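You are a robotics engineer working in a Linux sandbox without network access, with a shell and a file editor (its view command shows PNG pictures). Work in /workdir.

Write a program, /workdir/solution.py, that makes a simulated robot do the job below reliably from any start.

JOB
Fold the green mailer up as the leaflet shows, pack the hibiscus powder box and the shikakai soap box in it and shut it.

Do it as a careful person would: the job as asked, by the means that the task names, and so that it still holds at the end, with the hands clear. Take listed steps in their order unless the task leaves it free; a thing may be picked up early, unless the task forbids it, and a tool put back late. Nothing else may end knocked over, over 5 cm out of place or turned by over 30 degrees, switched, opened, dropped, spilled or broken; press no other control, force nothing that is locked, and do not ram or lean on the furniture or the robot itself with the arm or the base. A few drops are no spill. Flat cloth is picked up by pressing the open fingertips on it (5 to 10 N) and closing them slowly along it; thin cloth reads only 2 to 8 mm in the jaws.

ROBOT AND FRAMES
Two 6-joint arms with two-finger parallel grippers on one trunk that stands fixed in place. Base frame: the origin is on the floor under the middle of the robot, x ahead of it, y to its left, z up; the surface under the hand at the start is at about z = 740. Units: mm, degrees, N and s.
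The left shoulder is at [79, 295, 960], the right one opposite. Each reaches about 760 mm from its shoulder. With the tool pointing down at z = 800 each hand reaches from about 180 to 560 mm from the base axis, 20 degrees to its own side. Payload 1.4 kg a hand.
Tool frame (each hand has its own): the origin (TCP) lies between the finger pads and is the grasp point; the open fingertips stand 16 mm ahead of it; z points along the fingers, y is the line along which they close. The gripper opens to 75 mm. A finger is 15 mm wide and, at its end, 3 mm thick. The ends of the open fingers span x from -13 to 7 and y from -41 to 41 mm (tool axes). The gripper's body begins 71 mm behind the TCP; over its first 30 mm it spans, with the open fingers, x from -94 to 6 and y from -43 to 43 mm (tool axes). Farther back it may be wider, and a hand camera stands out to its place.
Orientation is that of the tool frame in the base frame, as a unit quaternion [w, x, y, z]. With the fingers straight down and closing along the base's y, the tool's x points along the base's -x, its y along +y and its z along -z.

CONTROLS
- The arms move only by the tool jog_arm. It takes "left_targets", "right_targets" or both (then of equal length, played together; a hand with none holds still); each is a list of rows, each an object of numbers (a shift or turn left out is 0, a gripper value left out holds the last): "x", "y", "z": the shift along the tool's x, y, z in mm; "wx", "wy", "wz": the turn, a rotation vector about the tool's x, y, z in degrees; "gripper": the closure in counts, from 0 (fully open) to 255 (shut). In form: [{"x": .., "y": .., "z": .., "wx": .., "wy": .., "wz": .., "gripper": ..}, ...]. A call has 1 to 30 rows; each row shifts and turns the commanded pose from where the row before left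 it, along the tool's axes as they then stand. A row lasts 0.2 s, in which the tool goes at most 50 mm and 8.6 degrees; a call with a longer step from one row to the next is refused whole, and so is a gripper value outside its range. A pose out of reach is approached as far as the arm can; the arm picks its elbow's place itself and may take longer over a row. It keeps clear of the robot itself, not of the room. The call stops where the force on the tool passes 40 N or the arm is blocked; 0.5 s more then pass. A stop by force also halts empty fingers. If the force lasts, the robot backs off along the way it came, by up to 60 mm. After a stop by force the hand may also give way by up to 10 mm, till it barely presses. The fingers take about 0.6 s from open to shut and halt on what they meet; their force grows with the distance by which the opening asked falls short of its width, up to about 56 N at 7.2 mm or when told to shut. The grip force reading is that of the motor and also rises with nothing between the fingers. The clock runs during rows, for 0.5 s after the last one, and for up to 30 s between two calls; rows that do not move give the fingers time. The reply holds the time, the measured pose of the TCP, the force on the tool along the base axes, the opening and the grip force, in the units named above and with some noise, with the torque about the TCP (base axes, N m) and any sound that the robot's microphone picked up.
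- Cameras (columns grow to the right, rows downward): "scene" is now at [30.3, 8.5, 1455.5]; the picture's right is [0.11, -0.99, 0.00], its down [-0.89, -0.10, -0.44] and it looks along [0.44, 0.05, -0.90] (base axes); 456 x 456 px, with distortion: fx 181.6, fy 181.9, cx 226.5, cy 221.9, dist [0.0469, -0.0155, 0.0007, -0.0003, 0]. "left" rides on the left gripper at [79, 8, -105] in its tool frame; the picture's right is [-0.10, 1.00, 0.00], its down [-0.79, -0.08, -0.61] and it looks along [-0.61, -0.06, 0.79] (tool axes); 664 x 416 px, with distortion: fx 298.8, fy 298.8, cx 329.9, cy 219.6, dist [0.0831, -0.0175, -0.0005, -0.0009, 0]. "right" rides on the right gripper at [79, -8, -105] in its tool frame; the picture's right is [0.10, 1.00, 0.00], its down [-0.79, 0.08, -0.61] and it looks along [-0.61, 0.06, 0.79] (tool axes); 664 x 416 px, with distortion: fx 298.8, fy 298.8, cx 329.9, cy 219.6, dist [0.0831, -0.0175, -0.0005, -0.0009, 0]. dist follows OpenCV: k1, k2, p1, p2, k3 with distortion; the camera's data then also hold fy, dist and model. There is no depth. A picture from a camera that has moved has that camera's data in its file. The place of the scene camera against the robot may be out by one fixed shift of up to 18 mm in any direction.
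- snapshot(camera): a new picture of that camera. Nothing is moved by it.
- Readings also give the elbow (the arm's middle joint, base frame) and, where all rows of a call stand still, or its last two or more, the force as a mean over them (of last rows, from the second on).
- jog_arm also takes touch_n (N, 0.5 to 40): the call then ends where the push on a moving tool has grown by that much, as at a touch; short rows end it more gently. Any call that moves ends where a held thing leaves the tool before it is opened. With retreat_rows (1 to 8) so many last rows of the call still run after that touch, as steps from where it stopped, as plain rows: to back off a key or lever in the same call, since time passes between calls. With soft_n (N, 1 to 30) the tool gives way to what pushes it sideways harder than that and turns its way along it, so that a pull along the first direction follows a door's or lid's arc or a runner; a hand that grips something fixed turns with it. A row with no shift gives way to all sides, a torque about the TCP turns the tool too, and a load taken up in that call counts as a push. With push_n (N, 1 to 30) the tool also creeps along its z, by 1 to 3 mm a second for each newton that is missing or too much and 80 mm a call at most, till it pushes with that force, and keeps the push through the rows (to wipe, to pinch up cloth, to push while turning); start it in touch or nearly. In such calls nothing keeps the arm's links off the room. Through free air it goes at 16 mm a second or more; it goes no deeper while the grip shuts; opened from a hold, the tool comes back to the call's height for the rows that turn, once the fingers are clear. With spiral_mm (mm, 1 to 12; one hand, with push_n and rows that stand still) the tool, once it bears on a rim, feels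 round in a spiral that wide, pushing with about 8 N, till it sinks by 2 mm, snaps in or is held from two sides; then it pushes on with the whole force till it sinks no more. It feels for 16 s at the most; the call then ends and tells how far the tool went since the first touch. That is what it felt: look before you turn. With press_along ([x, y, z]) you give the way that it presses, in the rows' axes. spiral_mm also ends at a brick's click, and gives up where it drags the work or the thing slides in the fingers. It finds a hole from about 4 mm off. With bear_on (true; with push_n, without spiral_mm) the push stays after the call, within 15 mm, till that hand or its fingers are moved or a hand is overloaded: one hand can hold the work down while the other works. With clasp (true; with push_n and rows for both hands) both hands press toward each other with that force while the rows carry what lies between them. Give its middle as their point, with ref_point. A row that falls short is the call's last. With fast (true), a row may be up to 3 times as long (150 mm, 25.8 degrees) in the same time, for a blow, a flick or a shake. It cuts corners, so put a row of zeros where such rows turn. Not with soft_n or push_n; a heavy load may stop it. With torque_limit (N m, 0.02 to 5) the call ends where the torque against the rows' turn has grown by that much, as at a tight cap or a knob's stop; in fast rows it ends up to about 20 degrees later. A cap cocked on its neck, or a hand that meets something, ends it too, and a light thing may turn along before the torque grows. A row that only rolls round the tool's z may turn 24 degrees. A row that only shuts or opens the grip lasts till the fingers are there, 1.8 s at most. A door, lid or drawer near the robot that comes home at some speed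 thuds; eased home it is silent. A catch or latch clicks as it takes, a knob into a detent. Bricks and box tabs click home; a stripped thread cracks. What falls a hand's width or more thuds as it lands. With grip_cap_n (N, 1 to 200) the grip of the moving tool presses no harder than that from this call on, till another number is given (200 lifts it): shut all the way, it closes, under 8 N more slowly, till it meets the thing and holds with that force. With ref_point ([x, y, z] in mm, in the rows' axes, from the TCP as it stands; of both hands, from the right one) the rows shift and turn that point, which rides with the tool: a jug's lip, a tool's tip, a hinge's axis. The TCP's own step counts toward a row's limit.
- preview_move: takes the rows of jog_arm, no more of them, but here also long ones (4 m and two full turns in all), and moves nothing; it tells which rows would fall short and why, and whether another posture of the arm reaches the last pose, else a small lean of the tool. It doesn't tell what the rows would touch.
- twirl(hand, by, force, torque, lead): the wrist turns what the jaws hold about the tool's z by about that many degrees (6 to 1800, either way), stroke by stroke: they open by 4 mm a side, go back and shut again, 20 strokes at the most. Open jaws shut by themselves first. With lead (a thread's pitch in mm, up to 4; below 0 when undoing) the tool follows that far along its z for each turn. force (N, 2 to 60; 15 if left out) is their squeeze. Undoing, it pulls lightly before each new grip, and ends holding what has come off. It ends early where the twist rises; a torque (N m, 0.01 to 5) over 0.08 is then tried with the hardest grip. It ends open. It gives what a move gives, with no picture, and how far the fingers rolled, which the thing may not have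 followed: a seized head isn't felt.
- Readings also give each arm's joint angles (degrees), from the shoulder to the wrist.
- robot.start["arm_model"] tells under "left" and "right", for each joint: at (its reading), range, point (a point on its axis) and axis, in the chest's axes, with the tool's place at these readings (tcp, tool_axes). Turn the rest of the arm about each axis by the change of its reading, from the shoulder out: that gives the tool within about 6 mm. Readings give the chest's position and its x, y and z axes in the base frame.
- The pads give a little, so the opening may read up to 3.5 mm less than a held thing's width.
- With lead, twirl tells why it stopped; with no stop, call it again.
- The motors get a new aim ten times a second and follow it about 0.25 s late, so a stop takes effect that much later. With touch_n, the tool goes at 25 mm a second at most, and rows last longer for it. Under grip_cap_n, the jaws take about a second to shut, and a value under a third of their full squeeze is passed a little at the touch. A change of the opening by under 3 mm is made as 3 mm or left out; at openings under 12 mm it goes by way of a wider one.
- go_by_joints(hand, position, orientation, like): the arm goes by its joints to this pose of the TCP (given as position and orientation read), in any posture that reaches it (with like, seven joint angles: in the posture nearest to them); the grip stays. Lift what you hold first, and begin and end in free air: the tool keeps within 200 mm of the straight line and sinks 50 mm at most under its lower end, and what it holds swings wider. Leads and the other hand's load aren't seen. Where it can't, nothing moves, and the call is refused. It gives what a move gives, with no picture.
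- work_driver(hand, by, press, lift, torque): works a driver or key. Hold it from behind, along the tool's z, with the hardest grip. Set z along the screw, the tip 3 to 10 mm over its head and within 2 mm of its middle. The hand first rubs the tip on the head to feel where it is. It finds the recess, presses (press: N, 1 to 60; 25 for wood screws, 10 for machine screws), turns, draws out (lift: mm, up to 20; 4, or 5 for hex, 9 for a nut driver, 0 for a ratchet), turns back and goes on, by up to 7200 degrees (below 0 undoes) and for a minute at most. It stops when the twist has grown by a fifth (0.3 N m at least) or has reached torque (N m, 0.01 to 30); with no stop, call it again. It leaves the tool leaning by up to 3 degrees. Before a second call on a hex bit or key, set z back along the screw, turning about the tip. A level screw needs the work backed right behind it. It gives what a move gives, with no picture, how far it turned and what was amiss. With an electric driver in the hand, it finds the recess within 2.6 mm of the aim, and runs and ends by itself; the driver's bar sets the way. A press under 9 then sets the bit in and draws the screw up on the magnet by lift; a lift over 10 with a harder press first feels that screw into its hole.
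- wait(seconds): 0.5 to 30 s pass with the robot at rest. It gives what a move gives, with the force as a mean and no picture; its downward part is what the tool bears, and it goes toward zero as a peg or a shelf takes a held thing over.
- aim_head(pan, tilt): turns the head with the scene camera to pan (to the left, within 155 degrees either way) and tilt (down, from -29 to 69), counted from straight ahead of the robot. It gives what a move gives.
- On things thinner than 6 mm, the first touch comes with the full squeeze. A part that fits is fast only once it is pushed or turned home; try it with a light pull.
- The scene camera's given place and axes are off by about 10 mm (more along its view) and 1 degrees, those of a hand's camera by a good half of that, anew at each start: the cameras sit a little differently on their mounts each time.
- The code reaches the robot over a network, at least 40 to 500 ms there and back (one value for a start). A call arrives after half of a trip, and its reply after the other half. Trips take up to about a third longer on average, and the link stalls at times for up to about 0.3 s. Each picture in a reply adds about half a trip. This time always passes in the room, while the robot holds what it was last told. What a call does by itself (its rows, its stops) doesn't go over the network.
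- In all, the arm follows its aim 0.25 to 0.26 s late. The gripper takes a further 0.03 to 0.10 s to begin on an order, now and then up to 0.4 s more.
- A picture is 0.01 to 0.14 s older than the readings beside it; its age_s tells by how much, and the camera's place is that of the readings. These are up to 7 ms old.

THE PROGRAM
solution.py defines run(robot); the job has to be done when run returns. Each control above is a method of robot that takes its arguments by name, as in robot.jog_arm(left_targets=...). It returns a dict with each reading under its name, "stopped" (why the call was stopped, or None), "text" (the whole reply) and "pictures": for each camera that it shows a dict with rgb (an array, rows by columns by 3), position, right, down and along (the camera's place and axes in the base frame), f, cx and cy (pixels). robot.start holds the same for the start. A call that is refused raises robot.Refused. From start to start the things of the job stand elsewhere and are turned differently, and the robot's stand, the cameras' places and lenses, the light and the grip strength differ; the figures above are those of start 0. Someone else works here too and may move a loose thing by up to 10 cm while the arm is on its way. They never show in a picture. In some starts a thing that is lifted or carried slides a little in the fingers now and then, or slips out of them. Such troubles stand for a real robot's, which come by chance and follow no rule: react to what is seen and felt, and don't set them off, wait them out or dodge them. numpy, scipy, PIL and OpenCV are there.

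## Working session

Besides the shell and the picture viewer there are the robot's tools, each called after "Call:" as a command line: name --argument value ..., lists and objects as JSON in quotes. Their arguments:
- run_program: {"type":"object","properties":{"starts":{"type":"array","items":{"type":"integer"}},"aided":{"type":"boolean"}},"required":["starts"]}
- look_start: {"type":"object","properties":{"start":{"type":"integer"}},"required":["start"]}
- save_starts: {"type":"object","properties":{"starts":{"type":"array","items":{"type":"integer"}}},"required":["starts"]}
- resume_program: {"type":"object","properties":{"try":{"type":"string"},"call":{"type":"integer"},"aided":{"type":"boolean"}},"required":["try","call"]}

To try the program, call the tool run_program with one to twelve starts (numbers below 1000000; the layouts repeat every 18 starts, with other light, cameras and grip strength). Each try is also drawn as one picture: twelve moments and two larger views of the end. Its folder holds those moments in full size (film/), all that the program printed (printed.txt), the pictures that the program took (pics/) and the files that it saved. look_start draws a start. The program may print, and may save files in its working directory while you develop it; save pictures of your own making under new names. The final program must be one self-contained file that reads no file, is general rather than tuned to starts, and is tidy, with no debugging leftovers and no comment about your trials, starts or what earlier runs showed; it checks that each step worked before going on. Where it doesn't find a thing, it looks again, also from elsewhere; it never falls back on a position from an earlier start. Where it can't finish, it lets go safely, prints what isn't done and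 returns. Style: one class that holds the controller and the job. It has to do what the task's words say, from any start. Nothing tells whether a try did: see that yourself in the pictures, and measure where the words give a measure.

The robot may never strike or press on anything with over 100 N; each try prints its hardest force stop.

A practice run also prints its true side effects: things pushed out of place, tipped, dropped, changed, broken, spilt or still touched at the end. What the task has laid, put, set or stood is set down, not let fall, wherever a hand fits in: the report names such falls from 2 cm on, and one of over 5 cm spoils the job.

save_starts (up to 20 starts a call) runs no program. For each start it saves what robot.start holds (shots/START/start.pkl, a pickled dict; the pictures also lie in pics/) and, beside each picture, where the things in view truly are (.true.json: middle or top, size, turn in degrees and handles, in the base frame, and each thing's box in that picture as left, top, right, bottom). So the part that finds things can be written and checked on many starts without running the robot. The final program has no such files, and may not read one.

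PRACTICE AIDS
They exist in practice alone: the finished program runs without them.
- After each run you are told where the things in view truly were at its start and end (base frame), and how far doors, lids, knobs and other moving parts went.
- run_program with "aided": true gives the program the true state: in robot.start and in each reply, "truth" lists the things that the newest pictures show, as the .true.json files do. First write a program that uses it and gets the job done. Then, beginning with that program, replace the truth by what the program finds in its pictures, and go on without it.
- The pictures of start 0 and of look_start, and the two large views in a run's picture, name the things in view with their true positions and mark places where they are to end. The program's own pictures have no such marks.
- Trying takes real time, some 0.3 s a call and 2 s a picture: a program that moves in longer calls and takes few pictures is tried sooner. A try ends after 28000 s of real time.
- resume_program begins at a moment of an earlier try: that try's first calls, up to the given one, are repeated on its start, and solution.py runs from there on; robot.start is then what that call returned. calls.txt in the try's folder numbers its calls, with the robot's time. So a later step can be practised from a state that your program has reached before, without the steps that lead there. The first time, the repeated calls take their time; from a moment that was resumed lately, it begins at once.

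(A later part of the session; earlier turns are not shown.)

```bash
cd /workdir; ls dev; wc -l dev/*.py | tail -50; cat dev/build.sh
```

```text
an.py
build.sh
calib.py
cam.py
crop.py
ctl.py
dry.py
e1.py
e10.py
e11.py
e12.py
e13.py
e14.py
e15.py
e16.py
e17.py
e18.py
e19.py
e2.py
e20.py
e21.py
e22.py
e23.py
e24.py
e25.py
e26.py
e27.py
e28.py
e29.py
e3.py
e30.py
e4.py
e5.py
e6.py
e7.py
e8.py
e9.py
geom.py
kin.py
lib0.py
model.py
mont.py
prim.py
t1.py
t2.py
vis0.py
zero.py
    9 dev/an.py
   64 dev/calib.py
   12 dev/cam.py
   10 dev/crop.py
  170 dev/ctl.py
   58 dev/dry.py
   26 dev/e1.py
   35 dev/e10.py
   24 dev/e11.py
   38 dev/e12.py
   16 dev/e13.py
   24 dev/e14.py
   25 dev/e15.py
   20 dev/e16.py
   20 dev/e17.py
   18 dev/e18.py
   11 dev/e19.py
   22 dev/e2.py
    7 dev/e20.py
    4 dev/e21.py
   10 dev/e22.py
   11 dev/e23.py
   10 dev/e24.py
    9 dev/e25.py
    7 dev/e26.py
    4 dev/e27.py
   16 dev/e28.py
    8 dev/e29.py
   16 dev/e3.py
   10 dev/e30.py
   26 dev/e4.py
   19 dev/e5.py
   18 dev/e6.py
   33 dev/e7.py
   24 dev/e8.py
   33 dev/e9.py
  119 dev/geom.py
   30 dev/kin.py
   49 dev/lib0.py
   39 dev/model.py
   13 dev/mont.py
  202 dev/prim.py
   11 dev/t1.py
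    7 dev/t2.py
   40 dev/vis0.py
   17 dev/zero.py
 1394 total
cd /workdir; cat dev/lib0.py dev/kin.py dev/model.py dev/vis0.py dev/calib.py dev/ctl.py dev/prim.py dev/$1.py > solution.py
```

```bash
cd /workdir; cat dev/ctl.py; cat dev/lib0.py
```

```text
TIP=np.array([0,0,16.]); KP=np.array([80,80,80,10,10,10.])
NAMES={'front wall':'front','back wall':'back','lid':'lid','tuck flap':'tuck'}
for _a,_b in (('right','R'),('left','L')):
    NAMES.update({_a+' outer wall':'outer'+_b,_a+' wall top':'top'+_b,_a+' inner wall':'inner'+_b,_a+' back ear':'bear'+_b,_a+' front ear':'fear'+_b,_a+' lid wing':'wing'+_b})
def tool(z,y=None,x=None):
    z=unit(z)
    if y is not None: y=unit(y-z*(np.asarray(y)@z)); x=np.cross(y,z)
    else: x=unit(x-z*(np.asarray(x)@z)); y=np.cross(z,x)
    return np.array([x,y,z]).T
def angle(A,B): return np.degrees(Rot.from_matrix(A.T@B).magnitude())
def slerp(A,B,f): return A@Rot.from_rotvec(f*Rot.from_matrix(A.T@B).as_rotvec()).as_matrix()
class Ctl:
    LIMIT=1
    def guess(s,**k): pass
    def mark(s): pass
    def map(s,*a): pass
    def search(s,*a,**k): pass
    def __init__(s,robot,state=None):
        s.r=robot; s.last=robot.start; s.C=Calib(); s.log=[]; s.ang={}; s.calls=0; s.seen={}
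        s.cmd={h:s.read(h) for h in SIDE}; s.bias={h:np.zeros(3) for h in SIDE}; s.goal={}
        if state:
            S=pickle.load(open(f'/workdir/runs/{state[0]}/state_{state[1]}.pkl','rb'))
            s.C.x=S['x']; s.cmd=S['cmd']; s.bias=S['bias']; s.goal=S['goal']; s.blank=S['blank']; s.ang=S['ang']; s.calls=S['calls']
    def save(s,name):
        pickle.dump(dict(x=s.C.x,cmd=s.cmd,bias=s.bias,goal=s.goal,blank=s.blank,ang=s.ang,calls=s.calls),open(f'state_{name}.pkl','wb')); print('SAVED',name,'call',s.calls)
    def read(s,h): return np.array(s.last[h+'_position'],float),quatR(s.last[h+'_orientation'])
    def q(s,h): return ik(h,*s.read(h))[0]
    def M(s): return Rz(s.blank[2]),np.array([*s.blank[:2],TABLE])
    def world(s,tip,R):
        M,c=s.M(); return c+M@(np.asarray(tip,float)-R@TIP),M@R
    def tip(s,h):
        g=s.goal[h]; pt=g[2].get('pt',TIP) if len(g)>2 else TIP
        M,c=s.M(); p,R=s.C.true(h,s.q(h)); return M.T@(p+R@pt-c)
    def margin(s,h,tip,R): return ik(h,*s.world(tip,R))[1]
    def call(s,name,**kw):
        s.last=getattr(s.r,name)(**kw); s.calls+=1; s.truth(s.last); return s.last
    def sync(s):
        """aided: take the mailer's pose from the truth"""
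        F=frames(s.ang); A=[[0,0]]; B=[s.true_blank[:2]]
        for n,p in s.piv.items():
            par,pt=PANELS[n][:2]; pt=(pt[0],{'bear':88.7,'fear':-88.7,'wing':172.7}.get(n[:4],pt[1]))
            if par=='base' or all(abs(v)<3 for v in s.ang.values()): A.append((F[par][0]@[*pt,0]+F[par][1])[:2]); B.append(p[:2])
        A,B=np.array(A,float),np.array(B,float); a,b=A-A.mean(0),B-B.mean(0)
        y=np.degrees(np.arctan2((a[:,0]*b[:,1]-a[:,1]*b[:,0]).sum(),(a*b).sum())) if len(A)>2 else s.true_blank[3]
        s.blank=np.r_[B.mean(0)-Rz(y)[:2,:2]@A.mean(0),y]
    def truth(s,r):
        piv=s.piv={}
        for t in r.get('truth') or []:
            n=NAMES.get(t['name'][13:])
            if n: s.ang[n]=t['now']; piv[n]=t['pivot']
            if t['name']=='green mailer': s.true_blank=(*t['centre'],t['yaw'],t['tilt'])
    def play(s,paths,**kw):
        """paths: hand -> list of (p,R,grip) in reading space, one row each"""
        n=max(len(v) for v in paths.values())
        for k in range(0,n,30):
            args={}
            for h,v in paths.items():
                rows=[]
                for i in range(k,min(k+30,n)):
                    p,R,g=v[min(i,len(v)-1)]; p0,R0=s.cmd[h]; d=R0.T@(p-p0); w=np.degrees(Rot.from_matrix(R0.T@R).as_rotvec())
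                    row=dict(zip(('x','y','z','wx','wy','wz'),map(float,np.r_[d,w])))
                    if g is not None: row['gripper']=int(g)
                    rows.append(row); s.cmd[h]=(p,R)
                args[h+'_targets']=rows
            r=s.call('jog_arm',**args,**kw)
            s.note(paths)
            extra=[l for l in r['text'].split('\n') if not any(l.startswith(a) for a in ('time','left_','right_','chest','head pan','left joints','right joints','stops so'))]
            if extra: print('   >>',s.calls,' | '.join(extra)[:90])
            if r['stopped']:
                for h in paths: s.cmd[h]=s.read(h); s.bias[h]=np.zeros(3)
                return False
        return True
    def note(s,paths):
        M,c=s.M(); tb=getattr(s,'true_blank',None); f=lambda v:','.join('%.0f'%a for a in v)
        mv=f(np.r_[(M.T@(np.array(tb[:3])-c))[:2],tb[2]-741,(tb[3]-s.blank[2]+180)%360-180,tb[4]]) if tb else ''
        ch={n:round(a) for n,a in s.ang.items() if abs(a-s.seen.get(n,-99))>.9}; s.seen.update({n:s.ang[n] for n in ch})
        o=' '.join(f"{h[0]}{'*'*(h in paths)} g{f(s.goal[h][0])} e{f(s.tip(h)-s.goal[h][0])} F{f(M.T@s.last[h+'_wrist_force'])} op{s.last[h+'_opening']:.1f}/{s.last[h+'_gripper_force']:.0f}" for h in SIDE if h in s.goal and np.linalg.norm(s.tip(h)-s.goal[h][0])<60)
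        open('trace.txt','a').write(f"{s.calls} {o} mv{mv} {' '.join(f'{n}={a}' for n,a in ch.items())}\n")
    def rows(s,h,way,step,turn,grip):
        out=[]; p0,R0=s.cmd[h]
        for w in way:
            o=w[2] if len(w)>2 else {}; pt=o.get('pt',TIP); w=(w[0]+w[1]@(TIP-pt),w[1])
            q=s.C.joints(h,*s.world(w[0],w[1]))
            if 'F' in o:
                M,c=s.M(); p,R,pts,ax=fk(h,q,True); at=p+R@pt
                q=q+np.degrees([(np.cross(a,at-b)@(M@o['F'])+a@(M@o.get('T',0*Z)))/1000 for a,b in zip(ax,pts+pts[4:])]/KP)
            p,R=fk(h,q); p=p+s.bias[h]
            m=s.margin(h,w[0],w[1]); q=np.clip(q,QLIM[:,0]+1,QLIM[:,1]-1); p,R=fk(h,q); p=p+s.bias[h]
            if m<s.LIMIT: raise RuntimeError(f'margin {h} {w[0]} {m} {q}')
            n=max(1,int(np.ceil(max(np.linalg.norm(p-p0)/step,angle(R0,R)/turn))))
            g=o.get('g',grip)
            out+=[(p0+(p-p0)*i/n,slerp(R0,R,i/n),g) for i in range(1,n+1)]; p0,R0=p,R
        s.goal[h]=(np.array(way[-1][0],float),*way[-1][1:])
        return out
    def move(s,h,*way,step=30,turn=8,grip=None,**kw):
        return s.play({h:s.rows(h,way,step,turn,grip)},**kw)
    def both(s,L,R,step=30,turn=8,**kw):
        return s.play({'left':s.rows('left',L,step,turn,None),'right':s.rows('right',R,step,turn,None)},**kw)
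    def swing(s,h,q1,grip=None):
        q0=ik(h,*s.cmd[h])[0]; s.bias[h]=np.zeros(3); n=1
        while True:
            P=[fk(h,q0+(q1-q0)*i/n) for i in range(n+1)]
            if all(np.linalg.norm(a[0]-b[0])<40 and angle(a[1],b[1])<8.3 for a,b in zip(P,P[1:])): break
            n+=1
        return [(*a,grip) for a in P[1:]]
    def high(s,h,p,R):
        """joints of a pose over (p,R) that is clear of the lid"""
        top=TABLE+(235 if s.ang.get('back',0)>10 else 130); b=unit((p-[60,300*SIDE[h],0])*[1,1,0])
        up=np.cross(R[:,2],-Z); up=up/(np.linalg.norm(up)+1e-9)*np.arccos(np.clip(-R[2,2],-1,1))
        for _,d,f in sorted((abs(d)+60*f,d,f) for d in (0,-30,30,-60,-100,-150) for f in (0,.25,.5,.75,1)):
            P=p+b*d; P[2]=max(P[2],top); Q=Rot.from_rotvec(up*f).as_matrix()@R
            if ik(h,P,Q)[1]>3: return s.C.joints(h,P,Q)
        print('no high pose'); return s.C.joints(h,p,R)
    def swings(s,h,qs,grip=None):
        rows=[]; c0=s.cmd[h]
        for q in qs: rows+=s.swing(h,q,grip); s.cmd[h]=rows[-1][:2]
        s.cmd[h]=c0; return rows
    def fly(s,h,tip,R,o={},grip=None):
        goal=(np.array(tip,float),R,o); tip=tip+R@(TIP-o.get('pt',TIP)); grip=o.get('g',grip)
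        m=s.margin(h,tip,R)
        if m<s.LIMIT: raise RuntimeError(f'margin {h} {tip} {m}')
        s.goal[h]=goal; w=s.world(tip,R)
        return s.play({h:s.swings(h,[s.high(h,*s.cmd[h]),s.high(h,*w),s.C.joints(h,*w)],grip)})
    def settle(s,h,tol=.8,n=3):
        M,c=s.M()
        for _ in range(n):
            e=s.goal[h][0]-s.tip(h)
            if np.linalg.norm(e)<tol: break
            s.bias[h]=s.bias[h]+M@e*.9; s.move(h,s.goal[h])
    def grip(s,h,g,**kw): s.play({h:[(*s.cmd[h],g)]*2},**kw)
    def home(s,*hs,grip=None):
        s.play({h:s.swings(h,[s.high(h,*s.cmd[h]),ik(h,[300,330*SIDE[h],1000],DOWN)[0]],grip) for h in hs})
    def snap(s,cam,name=''):
        r=s.r.snapshot(camera=cam); s.calls+=1; s.truth(r); p=r['pictures'][cam]
        s.log.append(dict(name=name,cam=cam,pic=p,read={k:v for k,v in s.last.items() if k!='pictures'},truth=r.get('truth'),x=dict(s.C.x),blank=getattr(s,'blank',None),ang=dict(s.ang),true_blank=getattr(s,'true_blank',None)))
        pickle.dump(s.log,open('log.pkl','wb')); return p
    def say(s,tag,h,*names):
        M,c=s.M(); tb=getattr(s,'true_blank',None)
        mv=np.r_[(M.T@(np.array(tb[:3])-c))[:2],tb[2]-741,(tb[3]-s.blank[2]+180)%360-180,tb[4]] if tb else ''
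        print(f"{tag:10s} t{s.last['time']:.0f} goal",s.goal[h][0],'tip',s.tip(h),'F',M.T@s.last[h+'_wrist_force'],'op',s.last[h+'_opening'],'|',' '.join(f'{n}={s.ang.get(n,np.nan):.0f}' for n in names),'| mv',np.round(mv).astype(int) if tb else '')
    def calibrate(s):
        m=[t for t in s.last['truth'] if t['name']=='green mailer'][0]; s.blank=np.array([*m['centre'][:2],m['yaw']]); M,c=s.M()
        s.home('left','right'); rng=np.random.default_rng(1)
        for h in SIDE:
            poses=[]; pic=s.r.start['pictures'][h]
            while len(poses)<60:
                R=Rot.from_rotvec(np.radians([rng.uniform(-45,45),rng.uniform(-40,10),0])).as_matrix()@Rz(rng.uniform(-120,120))@DOWN
                p=c+[rng.uniform(-120,150),rng.uniform(-200,200),rng.uniform(50,110)]
                q,mg=ik(h,p,R); Rc=R@MOUNT_R[h]; tc=p+R@MOUNT_T[h]
                if mg<10 or tc[2]<860: continue
                P=c+PO@M.T; uv=project(pic,P,Rc,tc); vis=(uv[:,0]>0)&(uv[:,0]<664)&(uv[:,1]>0)&(uv[:,1]<300)&((P-tc)@Rc[:,2]>50)
                if vis.mean()>.6: poses.append(q)
            Q=np.array(poses); W=Q*[2,2,1,1,1,.6]; pick=[int(np.argmin(Q[:,5]))]
            while len(pick)<8: pick.append(int(np.argmax(np.min(np.linalg.norm(W[:,None]-W[pick],axis=2),1))))
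            for k,q in enumerate(sorted(Q[pick],key=lambda q:q[5])):
                s.play({h:s.swing(h,q,0)+[(*fk(h,q),0)]}); p=s.snap(h,'cal'); s.C.add_flat(h,p,s.blank)
                g=greenness(p)
                for sg,u in find_tips(p,h).items():
                    i=u.astype(int)
                    if g[i[1]-12:i[1]-4,i[0]-12:i[0]+12].min()>.06: s.C.tips[h].append((APEX*[1,sg,1],u))
            s.home(h,grip=255)
        s.blank=s.C.solve(s.blank,(.5,.5,.3)); print('calib',s.C.rms,len(s.C.views),[len(v) for v in s.C.tips.values()],s.blank)

def G(op): return int(round(255*(1-op/75)))
def cs(a): return np.cos(np.radians(a)),np.sin(np.radians(a))
def W(p,R,F=(0,0,0),pt=TIP,op=None,show=0,T=0*Z,**ang):
    o=dict(T=T,F=np.array(F,float),pt=np.array(pt,float),ang=ang,show=show)
    if op is not None: o['g']=G(op)
    return (np.array(p,float),R,o)
def pad(R,op,side,x=0): return np.array([x,np.sign(R[:,1]@side)*op/2,16])
import numpy as np, cv2, pickle, os, sys
from scipy.spatial.transform import Rotation as Rot
from PIL import Image
np.set_printoptions(precision=1,suppress=True,linewidth=200)
def quatR(q): return Rot.from_quat([q[1],q[2],q[3],q[0]]).as_matrix()
def Rquat(R):
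    x,y,z,w=Rot.from_matrix(R).as_quat(); return [float(w),float(x),float(y),float(z)]
def rot(axis,deg): 
    a=np.asarray(axis,float); return Rot.from_rotvec(a/np.linalg.norm(a)*np.radians(deg)).as_matrix()
def unit(v):
    v=np.asarray(v,float); return v/np.linalg.norm(v)
DOWN=np.diag([-1.,1,-1])
X,Y,Z=np.eye(3)
class Bot:
    def __init__(s,robot):
        s.r=robot; s.last=robot.start
        s.cmd={h:s.pose(h) for h in ('left','right')}
    def pose(s,h):
        return np.array(s.last[h+'_position'],float),quatR(s.last[h+'_orientation'])
    def rows(s,h,p,R,n):
        p0,R0=s.cmd[h]; rv=Rot.from_matrix(R0.T@R).as_rotvec()
        out=[];Rk=R0
        for k in range(n):
            d=Rk.T@(p-p0)/n; w=np.degrees(rv)/n
            out.append(dict(x=d[0],y=d[1],z=d[2],wx=w[0],wy=w[1],wz=w[2]))
            Rk=Rk@Rot.from_rotvec(rv/n).as_matrix()
        return out
    def go(s,grip=None,step=40,**kw):
        T={h:kw.pop(h) for h in ('left','right') if h in kw}
        n=1
        for h,(p,R) in T.items():
            p0,R0=s.cmd[h]
            n=max(n,int(np.ceil(np.linalg.norm(np.array(p)-p0)/step)),int(np.ceil(np.degrees(Rot.from_matrix(R0.T@R).magnitude())/8)))
        rows={h:s.rows(h,np.array(p,float),R,n) for h,(p,R) in T.items()}
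        if grip is not None:
            for h in rows: rows[h][0]['gripper']=grip
        for k in range(0,n,30):
            s.last=s.r.jog_arm(**{h+'_targets':[{a:float(b) for a,b in r.items()} for r in rows[h][k:k+30]] for h in rows},**kw)
        for h,(p,R) in T.items():
            s.cmd[h]=(np.array(p,float),R)
            pm,Rm=s.pose(h)
            if getattr(s,'verbose',0): print('t',s.last['time'],h,'cmd',np.array(p,float),'err',pm-p,'rot',np.degrees(Rot.from_matrix(Rm@R.T).as_rotvec()),'F',s.last[h+'_wrist_force'],'q',s.last[h+'_joint angles'],s.last['stopped'])
        return s.last
    def snap(s,cam,name=None):
        r=s.r.snapshot(camera=cam)
        if not hasattr(s,'log'): s.log=[]
        s.log.append(dict(name=name,cam=cam,pic=r['pictures'][cam],read={k:v for k,v in s.last.items() if k not in('pictures',)},truth=r.get('truth')))
        pickle.dump(s.log,open('log.pkl','wb'))
        return r['pictures'][cam]
```

```bash
cd /workdir; cat dev/prim.py; cat dev/model.py
```

```text
def best(s,h,cands):
    """cands: list of lists of way points; returns the one with the best joint margin"""
    return max(cands,key=lambda ws:min(s.margin(h,w[0]+w[1]@(TIP-w[2]['pt']),w[1]) for w in ws))
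def pry(s,h,N,at,out,L,angs,xt,cap=10,f=16,lean=0,gap=3,t=2.5,d=6,dwell=5):
    op=min(75,L+gap+d); D=tool(-Z,x=xt)@Ry(-lean); sg=np.sign(D[:,1]@out); ax=np.cross(out,Z); at=np.array([*at,0.]); cx=5*np.sign(lean); po=np.array([cx,sg*op/2,16])
    def O(d,z,t,F=(0,0,0),op=None): return W(at+out*(L+d)+Z*z,rot(ax,-t)@D,F,po,op)
    def st():
        M,c=s.M(); p,R=s.C.true(h,s.q(h)); o=s.last[h+'_opening']; P=[M.T@(p+R@[cx,k*sg*o/2,16]-c)-at for k in (1,-1)]
        return f"[{' '.join('%.0f'%s.ang[n] for n in N)} g{s.last[h+'_gripper_force']:.0f} o{P[0]@out:.1f},{P[0][2]:.1f} i{P[1]@out:.1f},{P[1][2]:.1f}]"
    s.fly(h,*O(gap,50,t+1,op=op)); s.move(h,O(gap,7,t+1)); s.settle(h)
    s.move(h,O(gap,-5,t+1),W(at+out*(L+gap-op/2)+Z*1.3,rot(ax,-t)@D,-f*Z,(cx,0,16)),step=6); o=[st()]
    s.play({h:[(*s.cmd[h],G(op-(30 if s.LIMIT>0 else 0)))]*5},grip_cap_n=cap); o.append(st())
    w=s.last[h+'_opening']; hp=np.array([cx,-sg*w/2,16]); ok=True; piv=at+out*(L+gap/2-w)+Z*THICK
    for a in angs:
        s.move(h,W(piv,rot(ax,a-t)@D,-f*Z,hp,**{N[0]:a}),turn=2); o.append(st())
        if s.last[h+'_gripper_force']<2.5: ok=False; break
    if ok and dwell: s.call('wait',seconds=dwell); o.append(st())
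    s.guess(**{N[0]:max(0,.55*a-7)}); Ra=rot(ax,a-t); s.grip(h,0,grip_cap_n=200); s.move(h,W(piv+Ra@(Z*8+out*3),Ra@D,(0,0,0),hp),W(piv+Ra@(Z*25+out*8)+Z*20,Ra@D,(0,0,0),hp)); s.sync()
    print(N,*o,'rest',[s.ang[n] for n in N]); return ok
def slide(s,h,d,at=(0,0)):
    R=max((tool(-Z,y=X*k) for k in (1,-1)),key=lambda R:s.margin(h,[*at,0],R))
    s.fly(h,*W([*at,40],R,op=30)); s.move(h,W([*at,12],R)); s.settle(h); s.move(h,W([*at,-5],R),W([*at,2],R,[0,0,-5]),step=8)
    s.move(h,W([at[0]+d[0],at[1]+d[1],2],R,[*(4*unit(d)),-5]),step=10); p=s.tip(h); s.move(h,W(p+Z*5,R),W(p+Z*40,R)); s.snap('scene'); s.sync(); print('slid',s.blank)
def fold_pinch(s,h,N,at,out,L,a0,a1,xt,r=None,f=3):
    """pinch a raised panel by its faces and turn it about its hinge"""
    r=L-18 if r is None else r; ax=np.cross(out,Z); at=np.array([*at,1.35]); D=tool(-Z,x=xt)
    def P(r,a,b,op=None,f=0): return W(at+rot(ax,a)@out*r,rot(ax,b-90)@D,-f*Z,(0,0,16),op)
    def st(): return f"[{' '.join('%.0f'%s.ang[n] for n in N)} op{s.last[h+'_opening']:.1f}]"
    w=P(L+10,a0-2,28,20); s.fly(h,w[0]+Z*60,*w[1:]); s.move(h,w); s.settle(h); o=[st()]
    s.move(h,P(r,a0+2,28),step=10); o.append(st())
    s.move(h,P(r,28,28,0),P(r,28,28,0),step=10,grip_cap_n=200); o.append(st())
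    s.move(h,*[W(at,rot(ax,a-90)@D,-f*Z,(0,0,16+r)) for a in np.linspace(28,a1,int((a1-28)/8)+2)[1:]]); o.append(st()); print(N,*o)
def carry(s,h,to):
    g=s.goal[h]; b0=s.blank.copy(); rows=[]; n=int(max(abs(to[2]-b0[2])/4,np.linalg.norm(to[:2]-b0[:2])/15))+1
    for k in range(n+1):
        s.blank=b0+(to-b0)*k/n; r=s.rows(h,[W(g[0]+Z*6,g[1],pt=g[2]['pt'])],1e3,1e3,None); rows+=r
    s.play({h:rows}); s.move(h,W(g[0],g[1],pt=g[2]['pt']))
GRABS=np.array([(194,0),(-194,0),(105,186),(-105,186),(0,257),(116,-88),(-116,-88),(116,88),(-116,88),(0,30)],float); COM=np.array([0,65.])
def turn2(yaw,p):
    c,n=cs(yaw); return np.stack([c*p[...,0]-n*p[...,1],n*p[...,0]+c*p[...,1]],-1)
def dragged(b,p,d):
    yaw=b[...,2]; r=p-COM
    for _ in range(5):
        w=turn2(yaw,r); yaw=yaw+np.degrees(.74*.93*(w[...,0]*d[...,1]-w[...,1]*d[...,0])/5/(17000+(r*r).sum(-1)))
    return np.concatenate([b[...,:2]+turn2(b[...,2],p)+.9*d-turn2(yaw,p),yaw[...,None]],-1)
def plan_drag(b,goal,grabs=GRABS):
    A=np.arange(16)*22.5; D=np.concatenate([np.stack(cs(A),1)*L for L in (20,45,80,130,200)]); P=np.repeat(grabs,len(D),0); D=np.tile(D,(len(grabs),1))
    def step(b):
        a=b[...,:2]+turn2(b[...,2],P); e=a+D; b2=dragged(b,P,D)
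        ok=lambda y:(np.linalg.norm(a-[60,y],axis=-1)<480)&(np.linalg.norm(e-[60,y],axis=-1)<480)
        bad=~(ok(-300)|ok(300))|(a[...,0]<300)|(e[...,0]<300)|(b2[...,0]<300)
        return b2,np.hypot(np.linalg.norm(b2[...,:2]-goal[:2],axis=-1),((b2[...,2]-goal[2]+180)%360-180)*3.5)+bad*1e4,ok(-300),a
    b1,c1,right,a=step(np.array(b)[None]); k=np.nonzero(c1<1e4)[0]; c2=step(b1[k][:,None])[1].min(1)
    i=k[np.argmin(np.minimum(c1[k],c2+8)+.25*c1[k])]
    return 'right' if right[i] else 'left',P[i],D[i],b1[i]
def place(s,goal,grabs=GRABS,tol=18):
    goal=np.array(goal,float)
    for _ in range(10):
        e=s.blank-goal; e[2]=((e[2]+180)%360-180)*3.5
        if np.linalg.norm(e)<tol: break
        h,p,d,b1=plan_drag(s.blank,goal,grabs); M,c=s.M(); R=M.T@DOWN; d=M.T@[*d,0]; p=np.array([*p,0])
        s.fly(h,*W(p+Z*60,R,op=0)); s.move(h,W(p+Z*8,R),W(p-Z*4,R),W(p+Z,R,-6*Z),step=12); s.move(h,W(p+d+Z,R,unit(d)*3.5-6*Z),step=14)
        q=s.tip(h); s.move(h,W(q+Z*5,R),W(q+Z*60,R)); s.home(h); s.snap('scene'); s.sync(); print(h,p,d,'want',b1,'got',s.blank)
def aim(t,az,side=1):
    c,n=cs(az); ct,st=cs(t); return tool([st*c,st*n,-ct],x=side*np.array([-n,c,0]))
def A(s,*N): return ' '.join(f'{n}={s.ang[n]:.0f}' for n in N)
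def hold(s,h,p,R,f=14,pt=TIP,back=None):
    p=np.array([*p,THICK]); back=Z*70 if back is None else back
    s.fly(h,*W(p+back,R,pt=pt,op=0)); s.move(h,W(p+Z*12,R,pt=pt)); s.settle(h); s.move(h,W(p-Z*8,R,pt=pt),W(p,R,-f*Z,pt),step=8)
def leave(s,h,d=(0,0,90)):
    g=s.goal[h]; pt=g[2]['pt']; s.move(h,W(g[0]+unit(d)*6,g[1],pt=pt),W(g[0]+d,g[1],pt=pt)); s.home(h)
def arc(y0,sg,x,r,a,v=0):
    """point behind a wall hinged at y0 that lies flat toward sg*y"""
    c,n=cs(a); return np.array([x,y0+sg*(r*c+v*n),1.35+r*n-v*c])
def on_panel(name,ang,pt,az,side,tilt=0,lift=0,F=(0,0,0),op=None,depth=8,show=0):
    """fingers on the two faces of a panel; pt: pivot on the flat blank; az: direction in the blank from which the hand comes"""
    Rp,tp=frames(ang)[name]; c,n=cs(az); u=np.array([c,n,0]); R=Rp@rot(np.cross(u,Z),tilt)@tool(-u,x=side*np.array([n,-c,0]))
    return W(Rp@[*pt,lift]+tp,R,F,(0,0,16-depth),op,show,**ang)
def take(s,h,name,ang,edge,az,side,N,deep=24,t=27,cap=12,op=22):
    """edge: point on the free edge; the panel is raised to t degrees on the lower finger, then pinched"""
    c,n=cs(az); u=np.array([c,n]); e=np.array(edge,float); a0=ang[name]
    def P(d,a,lift,op=None): return on_panel(name,{**ang,name:a},e-u*d,az,side,t-a,lift,op=op,depth=0)
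    def st(): return f"[{A(s,*N)} op{s.last[h+'_opening']:.1f} {s.tip(h)-s.goal[h][0]}]"
    w=P(-10,a0,op/2-5,op); s.fly(h,w[0]+Z*50,*w[1:]); s.move(h,w); s.settle(h); o=[st()]
    s.move(h,P(9,a0,op/2-4),step=6); o.append(st())
    s.move(h,P(11,t,op/2-2),P(deep,t,op/2-3),step=8); o.append(st())
    s.move(h,P(deep,t,0,0),P(deep,t,0),P(deep,t,0),P(deep,t,0),step=10,grip_cap_n=cap); o.append(st()); print('take',*o); return e-u*(deep-8)
def lift(s,h,N,at,out,L,angs,xt,t=25,lean=0,op=50,f=1,deep=20):
    """f: the hinge's strength against that of the front wall"""
    ax=np.cross(out,Z); D=rot(ax,-t)@tool(-Z,x=xt)@Ry(-lean); sg=np.sign(D[:,1]@out); at=np.array([*at,1.35]); po=np.array([5*np.sign(lean),sg*op/2,16]); a0=s.ang[N[0]]; k0=L*np.sin(np.radians(a0))
    def P(d,z,F=(0,0,0),op=None): return W(at+out*(L+d)+Z*(z-1.35),D,F,po,op)
    def O(a,d=0,z=0,show=0):
        Ra=rot(ax,a); e=at+Ra@(out*L-Z*1.35); k=np.interp(a+t,[55,85],[k0,deep]); u=rot(ax,max(a,90-t))@out
        F=Ra@(Z*f*min(.15*(a-a0),.06*a+1)-out*np.interp(a+t,[45,65],[2,0]))
        return W(e-u*k+out*d+Z*z,D,F,po,None,show,**{N[0]:a})
    def st(): return f"[{' '.join('%.0f'%s.ang[n] for n in N)} {s.tip(h)-s.goal[h][0]}]"
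    s.fly(h,*P(6,50,op=op)); s.move(h,P(6,8)); s.settle(h); s.move(h,P(6,-3),P(6,0,-1*Z),step=6); o=[st()]
    s.move(h,P(-2,1,-2*out),step=4); o.append(st())
    for aa in angs:
        s.move(h,*[O(a,show=a==aa[-1]) for a in aa],step=6); o.append(st())
    print(N,*o)
    return O
def leaning(t,az,roll):
    """fingers pointing t degrees from down toward az; roll: direction of -x_tool counted from az"""
    c,n=cs(az); return rot([n,-c,0],t)@Rz(az+roll)@DOWN
def pinch_fold(s,h,n,at,out,L,a1,xt,a0,deep=25,op=30,lean=0,f=10,dwell=0,k=1):
    """one hand: slide a finger under the raised panel, pinch it and turn it about its hinge"""
    ax=np.cross(out,Z); at=np.array([*at,1.35]); D=tool(-Z,x=xt)@Ry(-lean); sg=np.sign(D[:,1]@out); t=max(25,a0); po=np.array([0,sg*op/2,16])
    R=lambda a:rot(ax,a-90)@D
    if a0<20:
        d=min(deep,(L*np.sin(np.radians(a0))-2.7)/np.sin(np.radians(t))); e=at+out*L*np.cos(np.radians(a0))+Z*1.35
        s.fly(h,*W(e+out*8+Z*50,R(t),pt=po,op=op)); s.move(h,W(e+out*8+Z*6,R(t),pt=po)); s.settle(h)
        s.move(h,W(e+out*8,R(t),-1.5*Z,po),W(e-out*(d+4),R(t),-Z-out,po),step=6)
        p=s.tip(h); at=at+out*((p-e)@out+d*np.cos(np.radians(t)))
        s.move(h,W(at+rot(ax,t)@(out*(L-d)-Z*1.35),R(t),pt=po,**{n:t}),step=6)
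    else:
        d=deep; P=lambda r,op=None:W(at+rot(ax,t)@(out*r+Z*(op0/2-8)),R(t),op=op); op0=op
        w=P(L+10,op); s.fly(h,w[0]+Z*40,*w[1:]); s.move(h,w); s.settle(h); s.move(h,P(L-d),step=10)
    Q=lambda a,op=None,f=0,r=0,v=0:W(at+rot(ax,a)@(out*r+Z*v),R(a),-f*Z,np.array([0,0,16])+D.T@-Z*(L-d),op,T=ax*k*(f>0)*min(14*(a-a0),6*a+100),**{n:a})
    s.move(h,Q(t,0),Q(t),Q(t),Q(t),step=5,grip_cap_n=200)
    for aa in np.array_split(np.linspace(t,a1,int((a1-t)/8)+2)[1:],3): s.move(h,*[Q(a,f=f) for a in aa],turn=4)
    if dwell: s.call('wait',seconds=dwell)
    b=max(t,a1*.55-3); s.move(h,*[Q(a,f=f*(a-b)/(a1-b)) for a in np.linspace(a1,b,5)[1:]]); s.move(h,Q(b,op),Q(b),Q(b),Q(b,r=d+15),step=10); s.guess(**{n:b}); s.snap(h); s.sync(); print(n,'rest',s.ang[n],s.blank)
def side_ang(k,o,t,i): n='RL'[k<0]; return {'outer'+n:o,'top'+n:t,'inner'+n:i}
def side_pt(k,o,t,i,r,y=0,v=0):
    """point on the inner wall, r from its hinge, v off its middle plane toward its inner face"""
    R,p=frames(side_ang(k,o,t,i))['inner'+'RL'[k<0]]; return R@[k*(163.1+r),y,v]+p
def side_R(k,a,lean,flip=1):
    """fingers pointing inward along a wall that stands at a degrees; leaning toward the lid"""
    return rot(-k*Y,a-90)@Rx(lean)@tool(-Z,x=flip*Y)
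def raise_side(s,h,k,a0,path,lean,flip,y=0,op=30,deep=22,dwell=5):
    n='RL'[k<0]; L=62.2; out=k*X; ax=-k*Y; t=25; R=side_R(k,t,lean,flip); po=np.array([0,np.sign(R[2,1])*-op/2,16]); po[0]=6*np.sign(-R[2,0]) if lean else 0
    d=min(deep,(L*np.sin(np.radians(a0))-2.7)/np.sin(np.radians(t))); e=np.array([k*(163.1+L*np.cos(np.radians(a0))),y,1.35])
    s.fly(h,*W(e+out*8+Z*50,R,pt=po,op=op)); s.move(h,W(e+out*8+Z*6,R,pt=po)); s.settle(h)
    s.move(h,W(e+out*8,R,-1.5*Z,po),W(e-out*(d+2),R,-Z-out,po),step=6)
    def Q(o,t,i,op=None,f=0,r=0,show=0):
        return W(side_pt(k,o,t,i,L-d+r,y),side_R(k,o+t+i,lean,flip),f*rot(ax,o+t+i)@Z,po*[1,0,1],op,show,**side_ang(k,o,t,i))
    s.move(h,W(side_pt(k,0,0,t,L-d,y,-1.35),R,pt=po,**side_ang(k,0,0,t)),step=6)
    s.move(h,Q(0,3,22,0),Q(0,3,22),Q(0,3,22),Q(0,3,22),step=5,grip_cap_n=200)
    for a in path: s.move(h,Q(*a,f=1.5,show=a==path[-1]),turn=4,step=12)
    if dwell: s.call('wait',seconds=dwell)
    a=np.array(path[-1]); b=np.maximum(.55*a-5,0); s.move(h,*[Q(*(b+(a-b)*u),f=u) for u in (.75,.5,.25,0)],step=15)
    s.move(h,Q(*b,op),Q(*b),Q(*b),Q(*b,r=d+15),step=10); s.snap(h); s.guess(**side_ang(k,*b)); print('raised',A(s,'outer'+n,'top'+n,'inner'+n),s.true_blank)
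def roll_way(k,a3,a,op,lean,flip,r=36,y=0,F=None,show=0,gap=0):
    R=side_R(k,a,lean,flip); po=np.array([6*np.sign(-R[2,0]),np.sign(R[:,1]@(-k*X))*(op/2+1),16]); p=side_pt(k,*a3,r,y,-1.35-gap)
    return W(p,R,(0,0,0) if F is None else (k*F[0],0,F[1]),po,op,show,**side_ang(k,*a3))
def roll_side(s,h,k,lean,flip,y=0,r=36):
    n='RL'[k<0]; N=('outer'+n,'top'+n,'inner'+n); a0=[s.ang[n] for n in N]
    Q=lambda *a,**kw:roll_way(k,*a[:3],lean,flip,y=y,r=r,**kw)
    def st(t): print(t,A(s,*N),'e',s.tip(h)-s.goal[h][0],'op',s.last[h+'_opening'],s.last[h+'_gripper_force'],s.true_blank)
    w=Q(a0,28,20,gap=22); s.fly(h,w[0]+Z*40+k*X*25,*w[1:]); s.move(h,w); s.settle(h); s.move(h,Q(a0,28,20),step=8)
    s.move(h,Q(((a0[0]+90)/2,a0[1]+5,a0[2]+8),45,40,F=(-1,0)),Q((90,a0[1]+10,a0[2]+12),60,60,F=(-2,-1),show=1),step=10,turn=5); st('up')
    s.move(h,Q((90,40,30),75,75,F=(-2,-3)),Q((90,60,30),88,75,F=(-1,-4),show=1),step=10,turn=5); st('level')
    def D(t,i,f): return Q((90,t,i),90,96.5-abs(side_pt(k,90,t,i,r,0,-2.35)[0]),F=f,show=i==45)
    s.move(h,D(75,30,(-1,-4)),D(90,30,(-1,-4)),D(90,45,(-1,-4)),step=6); st('half')
    s.move(h,D(90,60,(-1,-3)),D(90,70,(-1,-3)),step=4); st('low')
    R=side_R(k,90,lean,flip); P=lambda op,f,z=28:W([k*89.9,y,z],R,-f*Z,[6*np.sign(-R[2,0]),0,16],op,T=-k*Y*150)
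    s.move(h,P(18,4),P(18,4),P(18,4)); st('18'); s.move(h,P(13,4),P(13,4),P(13,4)); st('13'); s.move(h,P(0,4),P(0,4),P(0,4)); st('shut')
    s.move(h,P(0,15),P(0,15),P(0,15)); st('press'); s.move(h,P(30,0),P(30,0),P(30,0)); st('open'); s.move(h,P(30,0,110))
def front_way(a,D,r,x0=0,op=None,f=0,v=0,T=0,show=0):
    ax=-X; at=np.array([x0,-56.5,1.35]); p=at+rot(ax,a)@(-Y*r+Z*v); F=-f*Z
    b=min(a,105+.3*(a-105)); R=rot(ax,b-90)@D; w=(63-r+6)*np.sin(np.radians(a-b))
    return W(p,R,F,TIP+Y*np.sign(D[:,1]@-Y)*w/2,op,show,T=ax*T+np.cross(at-p,F),front=a)
def fold_front(s,h,a0,xt,lean,a1=146,x0=0,op=30,dwell=30):
    L=63; ax=-X; out=-Y; at=np.array([x0,-56.5,1.35]); D=tool(-Z,x=xt)@Ry(-lean); sg=np.sign(D[:,1]@out); t=25; po=np.array([6*np.sign(lean),sg*op/2,16]); R=rot(ax,t-90)@D
    d=min(24,(L*np.sin(np.radians(a0))-2.7)/np.sin(np.radians(t))); e=at+out*L*np.cos(np.radians(a0))
    s.fly(h,*W(e+out*8+Z*50,R,pt=po,op=op)); s.move(h,W(e+out*8+Z*6,R,pt=po)); s.settle(h)
    s.move(h,W(e+out*8,R,-1.5*Z,po),W(e-out*(d+2),R,-Z-out,po),step=6)
    s.move(h,W(at+rot(ax,t)@(out*(L-d)-Z*1.35),R,pt=po,front=t),step=6); r=L-d+6*abs(np.sin(np.radians(lean)))
    Q=lambda a,*b,**k:front_way(a,D,r,x0,*b,**k)
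    s.move(h,Q(t,0),Q(t),Q(t),Q(t),step=5,grip_cap_n=200)
    for aa in ((32,40,50,60),(70,80,90,100)): s.move(h,*[Q(a,f=6,T=250) for a in aa],turn=4)
    s.move(h,Q(105,0,f=6,T=250),Q(105,f=6,T=250),grip_cap_n=14)
    for aa in ((112,120,128),(136,a1)): s.move(h,*[Q(a,f=8,T=270) for a in aa],step=6)
    s.call('wait',seconds=dwell); print('front held',A(s,'front','fearR','fearL'),s.true_blank)
    s.move(h,*[Q(a,f=6*u,T=250*u) for a,u in zip(np.linspace(a1,86,5)[1:],(.75,.5,.25,0))]); return Q
def carry(s,h,to,lift=0):
    g=s.goal[h]; b0=s.blank.copy(); to=np.array(to,float); rows=[]; n=int(max(abs(to[2]-b0[2])/3,np.linalg.norm(to[:2]-b0[:2])/12))+1; c0=s.cmd[h]
    for k in range(n+1):
        s.blank=b0+(to-b0)*k/n; rows+=s.rows(h,[W(g[0]+Z*lift,g[1],pt=g[2]['pt'])],45,8,None); s.cmd[h]=rows[-1][:2]
    s.cmd[h]=c0; s.play({h:rows}); s.move(h,W(g[0],g[1],pt=g[2]['pt']))
def pinch_front(s,h,to,a,x0=22,leans=(0,15,-15,30,-30)):
    b0=s.blank.copy(); to=np.array(to,float)
    def mg(D):
        w=front_way(a,D,40,x0); m=[]
        for u in (0,.5,1): s.blank=b0+(to-b0)*u; m.append(s.margin(h,w[0],w[1]))
        s.blank=b0; return min(m)
    D=max((tool(-Z,x=k*X)@Ry(-l) for k in (1,-1) for l in leans),key=lambda D:min(mg(D),15)+3*-D[2,2]); Q=lambda r,*b,**k:front_way(a,D,r,x0,*b,**k)
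    s.fly(h,*Q(110,34)); s.move(h,Q(72)); s.settle(h); s.move(h,Q(40),step=10); s.move(h,Q(40,0),Q(40),Q(40),grip_cap_n=200); return Q
def drag2(s,h,to,f=8,at=(0,20),op=70):
    to=np.array(to,float); b0=s.blank.copy()
    def mg(R):
        m=[]
        for u in (0,.5,1): s.blank=b0+(to-b0)*u; m.append(s.margin(h,[*at,0],R))
        s.blank=b0; return min(m)
    R=max((Rz(a)@DOWN for a in range(0,360,15)),key=mg)
    s.fly(h,*W([*at,40],R,op=op)); s.move(h,W([*at,12],R)); s.settle(h); s.move(h,W([*at,-4],R),W([*at,1],R,-f*Z),step=8)
    n=int(max(abs(to[2]-b0[2])/3,np.linalg.norm(to[:2]-b0[:2])/10))+1; rows=[]; c0=s.cmd[h]
    for k in range(1,n+1):
        s.blank=b0+(to-b0)*k/n; d=s.M()[0].T@[*(to-b0)[:2],0]/n; w=np.radians(to[2]-b0[2])/n; v=np.hypot(np.linalg.norm(d),90*w)+1e-9
        rows+=s.rows(h,[W([*at,1],R,-f*Z+.45*f*d/v,T=Z*.45*f*8100*w/v)],45,8,None); s.cmd[h]=rows[-1][:2]
    s.cmd[h]=c0; s.play({h:rows}); s.move(h,W([*at,3],R),W([*at,60],R)); s.snap('scene'); s.sync(); print('drag',to,'got',s.blank)
TABLE=740.0
THICK=2.7
def _mirror(poly): return [(-x,y) for x,y in poly[::-1]]
def _whole(half): return half+_mirror(half)
_EAR=[(89.9,60),(138.5,60.5),(142.3,64),(142.3,102),(117,115.8),(89.9,117.8)]
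_WING=[(82,122),(90,124),(101,128.5),(112.5,137),(125,151),(136,168),(136,204),(82,222.7)]
# name: (parent, point on the hinge, hinge axis, outline in the flat blank)
PANELS={'base':(None,(0,0),(1,0),_whole([(93.3,-56.5),(93.3,56.5)])),
 'front':('base',(0,-56.5),(-1,0),_whole([(4,-109.6),(8,-112.5),(10.5,-119.5),(89.9,-119.5),(89.9,-56.5)])),
 'back':('base',(0,56.5),(1,0),_whole([(89.9,56.5),(89.9,119.6)])),
 'lid':('back',(0,119.6),(1,0),_whole([(82,119.6),(82,229.3)])),
 'tuck':('lid',(0,229.3),(1,0),_whole([(77.5,229.3),(77.5,265),(76,273),(71.5,279.2),(65.3,283.5),(58,285.3)]))}
for _n,_s in (('R',1),('L',-1)):
    _m=(lambda p:p) if _s>0 else _mirror
    PANELS['outer'+_n]=('base',(93.3*_s,0),(0,-_s),_m([(93.3,-58),(156.2,-58),(156.2,58),(93.3,58)]))
    PANELS['top'+_n]=('outer'+_n,(156.2*_s,0),(0,-_s),_m([(156.2,-53.5),(163.1,-53.5),(163.1,53.5),(156.2,53.5)]))
    PANELS['inner'+_n]=('top'+_n,(163.1*_s,0),(0,-_s),_m([(163.1,-53.5),(225.3,-50.6),(225.3,50.6),(163.1,53.5)]))
    PANELS['bear'+_n]=('back',(89.9*_s,88),(0,-_s),_m(_EAR))
    PANELS['fear'+_n]=('front',(89.9*_s,-88),(0,-_s),_m([(x,-y) for x,y in _EAR[::-1]]))
    PANELS['wing'+_n]=('lid',(82*_s,172),(0,-_s),_m(_WING))
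SLOTS=[[(s*83.7,t*18.3),(s*88.7,t*18.3),(s*88.7,t*42),(s*83.7,t*42)] for s in (1,-1) for t in (1,-1)]
def frames(ang):
    """Pose (R,t) of each panel: flat blank coordinates (z from the card's middle) to the mailer frame (z from the table)."""
    F={}
    for n,(par,pt,ax,_) in PANELS.items():
        if par is None: F[n]=(np.eye(3),np.array([0,0,THICK/2])); continue
        R=rot([*ax,0],ang.get(n,0.)); p=np.array([*pt,0.]); Rp,tp=F[par]
        F[n]=(Rp@R,Rp@(p-R@p)+tp)
    return F
def outline_samples(step=4.):
    P=[];N=[]
    polys=[np.array(v[3],'f4') for v in PANELS.values()]
    for poly in polys:
        for a,b in zip(poly,np.roll(poly,-1,0)):
            L=np.linalg.norm(b-a); d=(b-a)/L; n=np.array([d[1],-d[0]]); k=int(L/step)
            for t in (np.arange(k)+.5)/max(k,1):
                p=a+t*(b-a)
                if all(cv2.pointPolygonTest(o,tuple(map(float,p+n*e)),False)<0 for o in polys for e in (1,4,7)): P.append([*p,0]);N.append([*n,0])
    return np.array(P),np.array(N)
```

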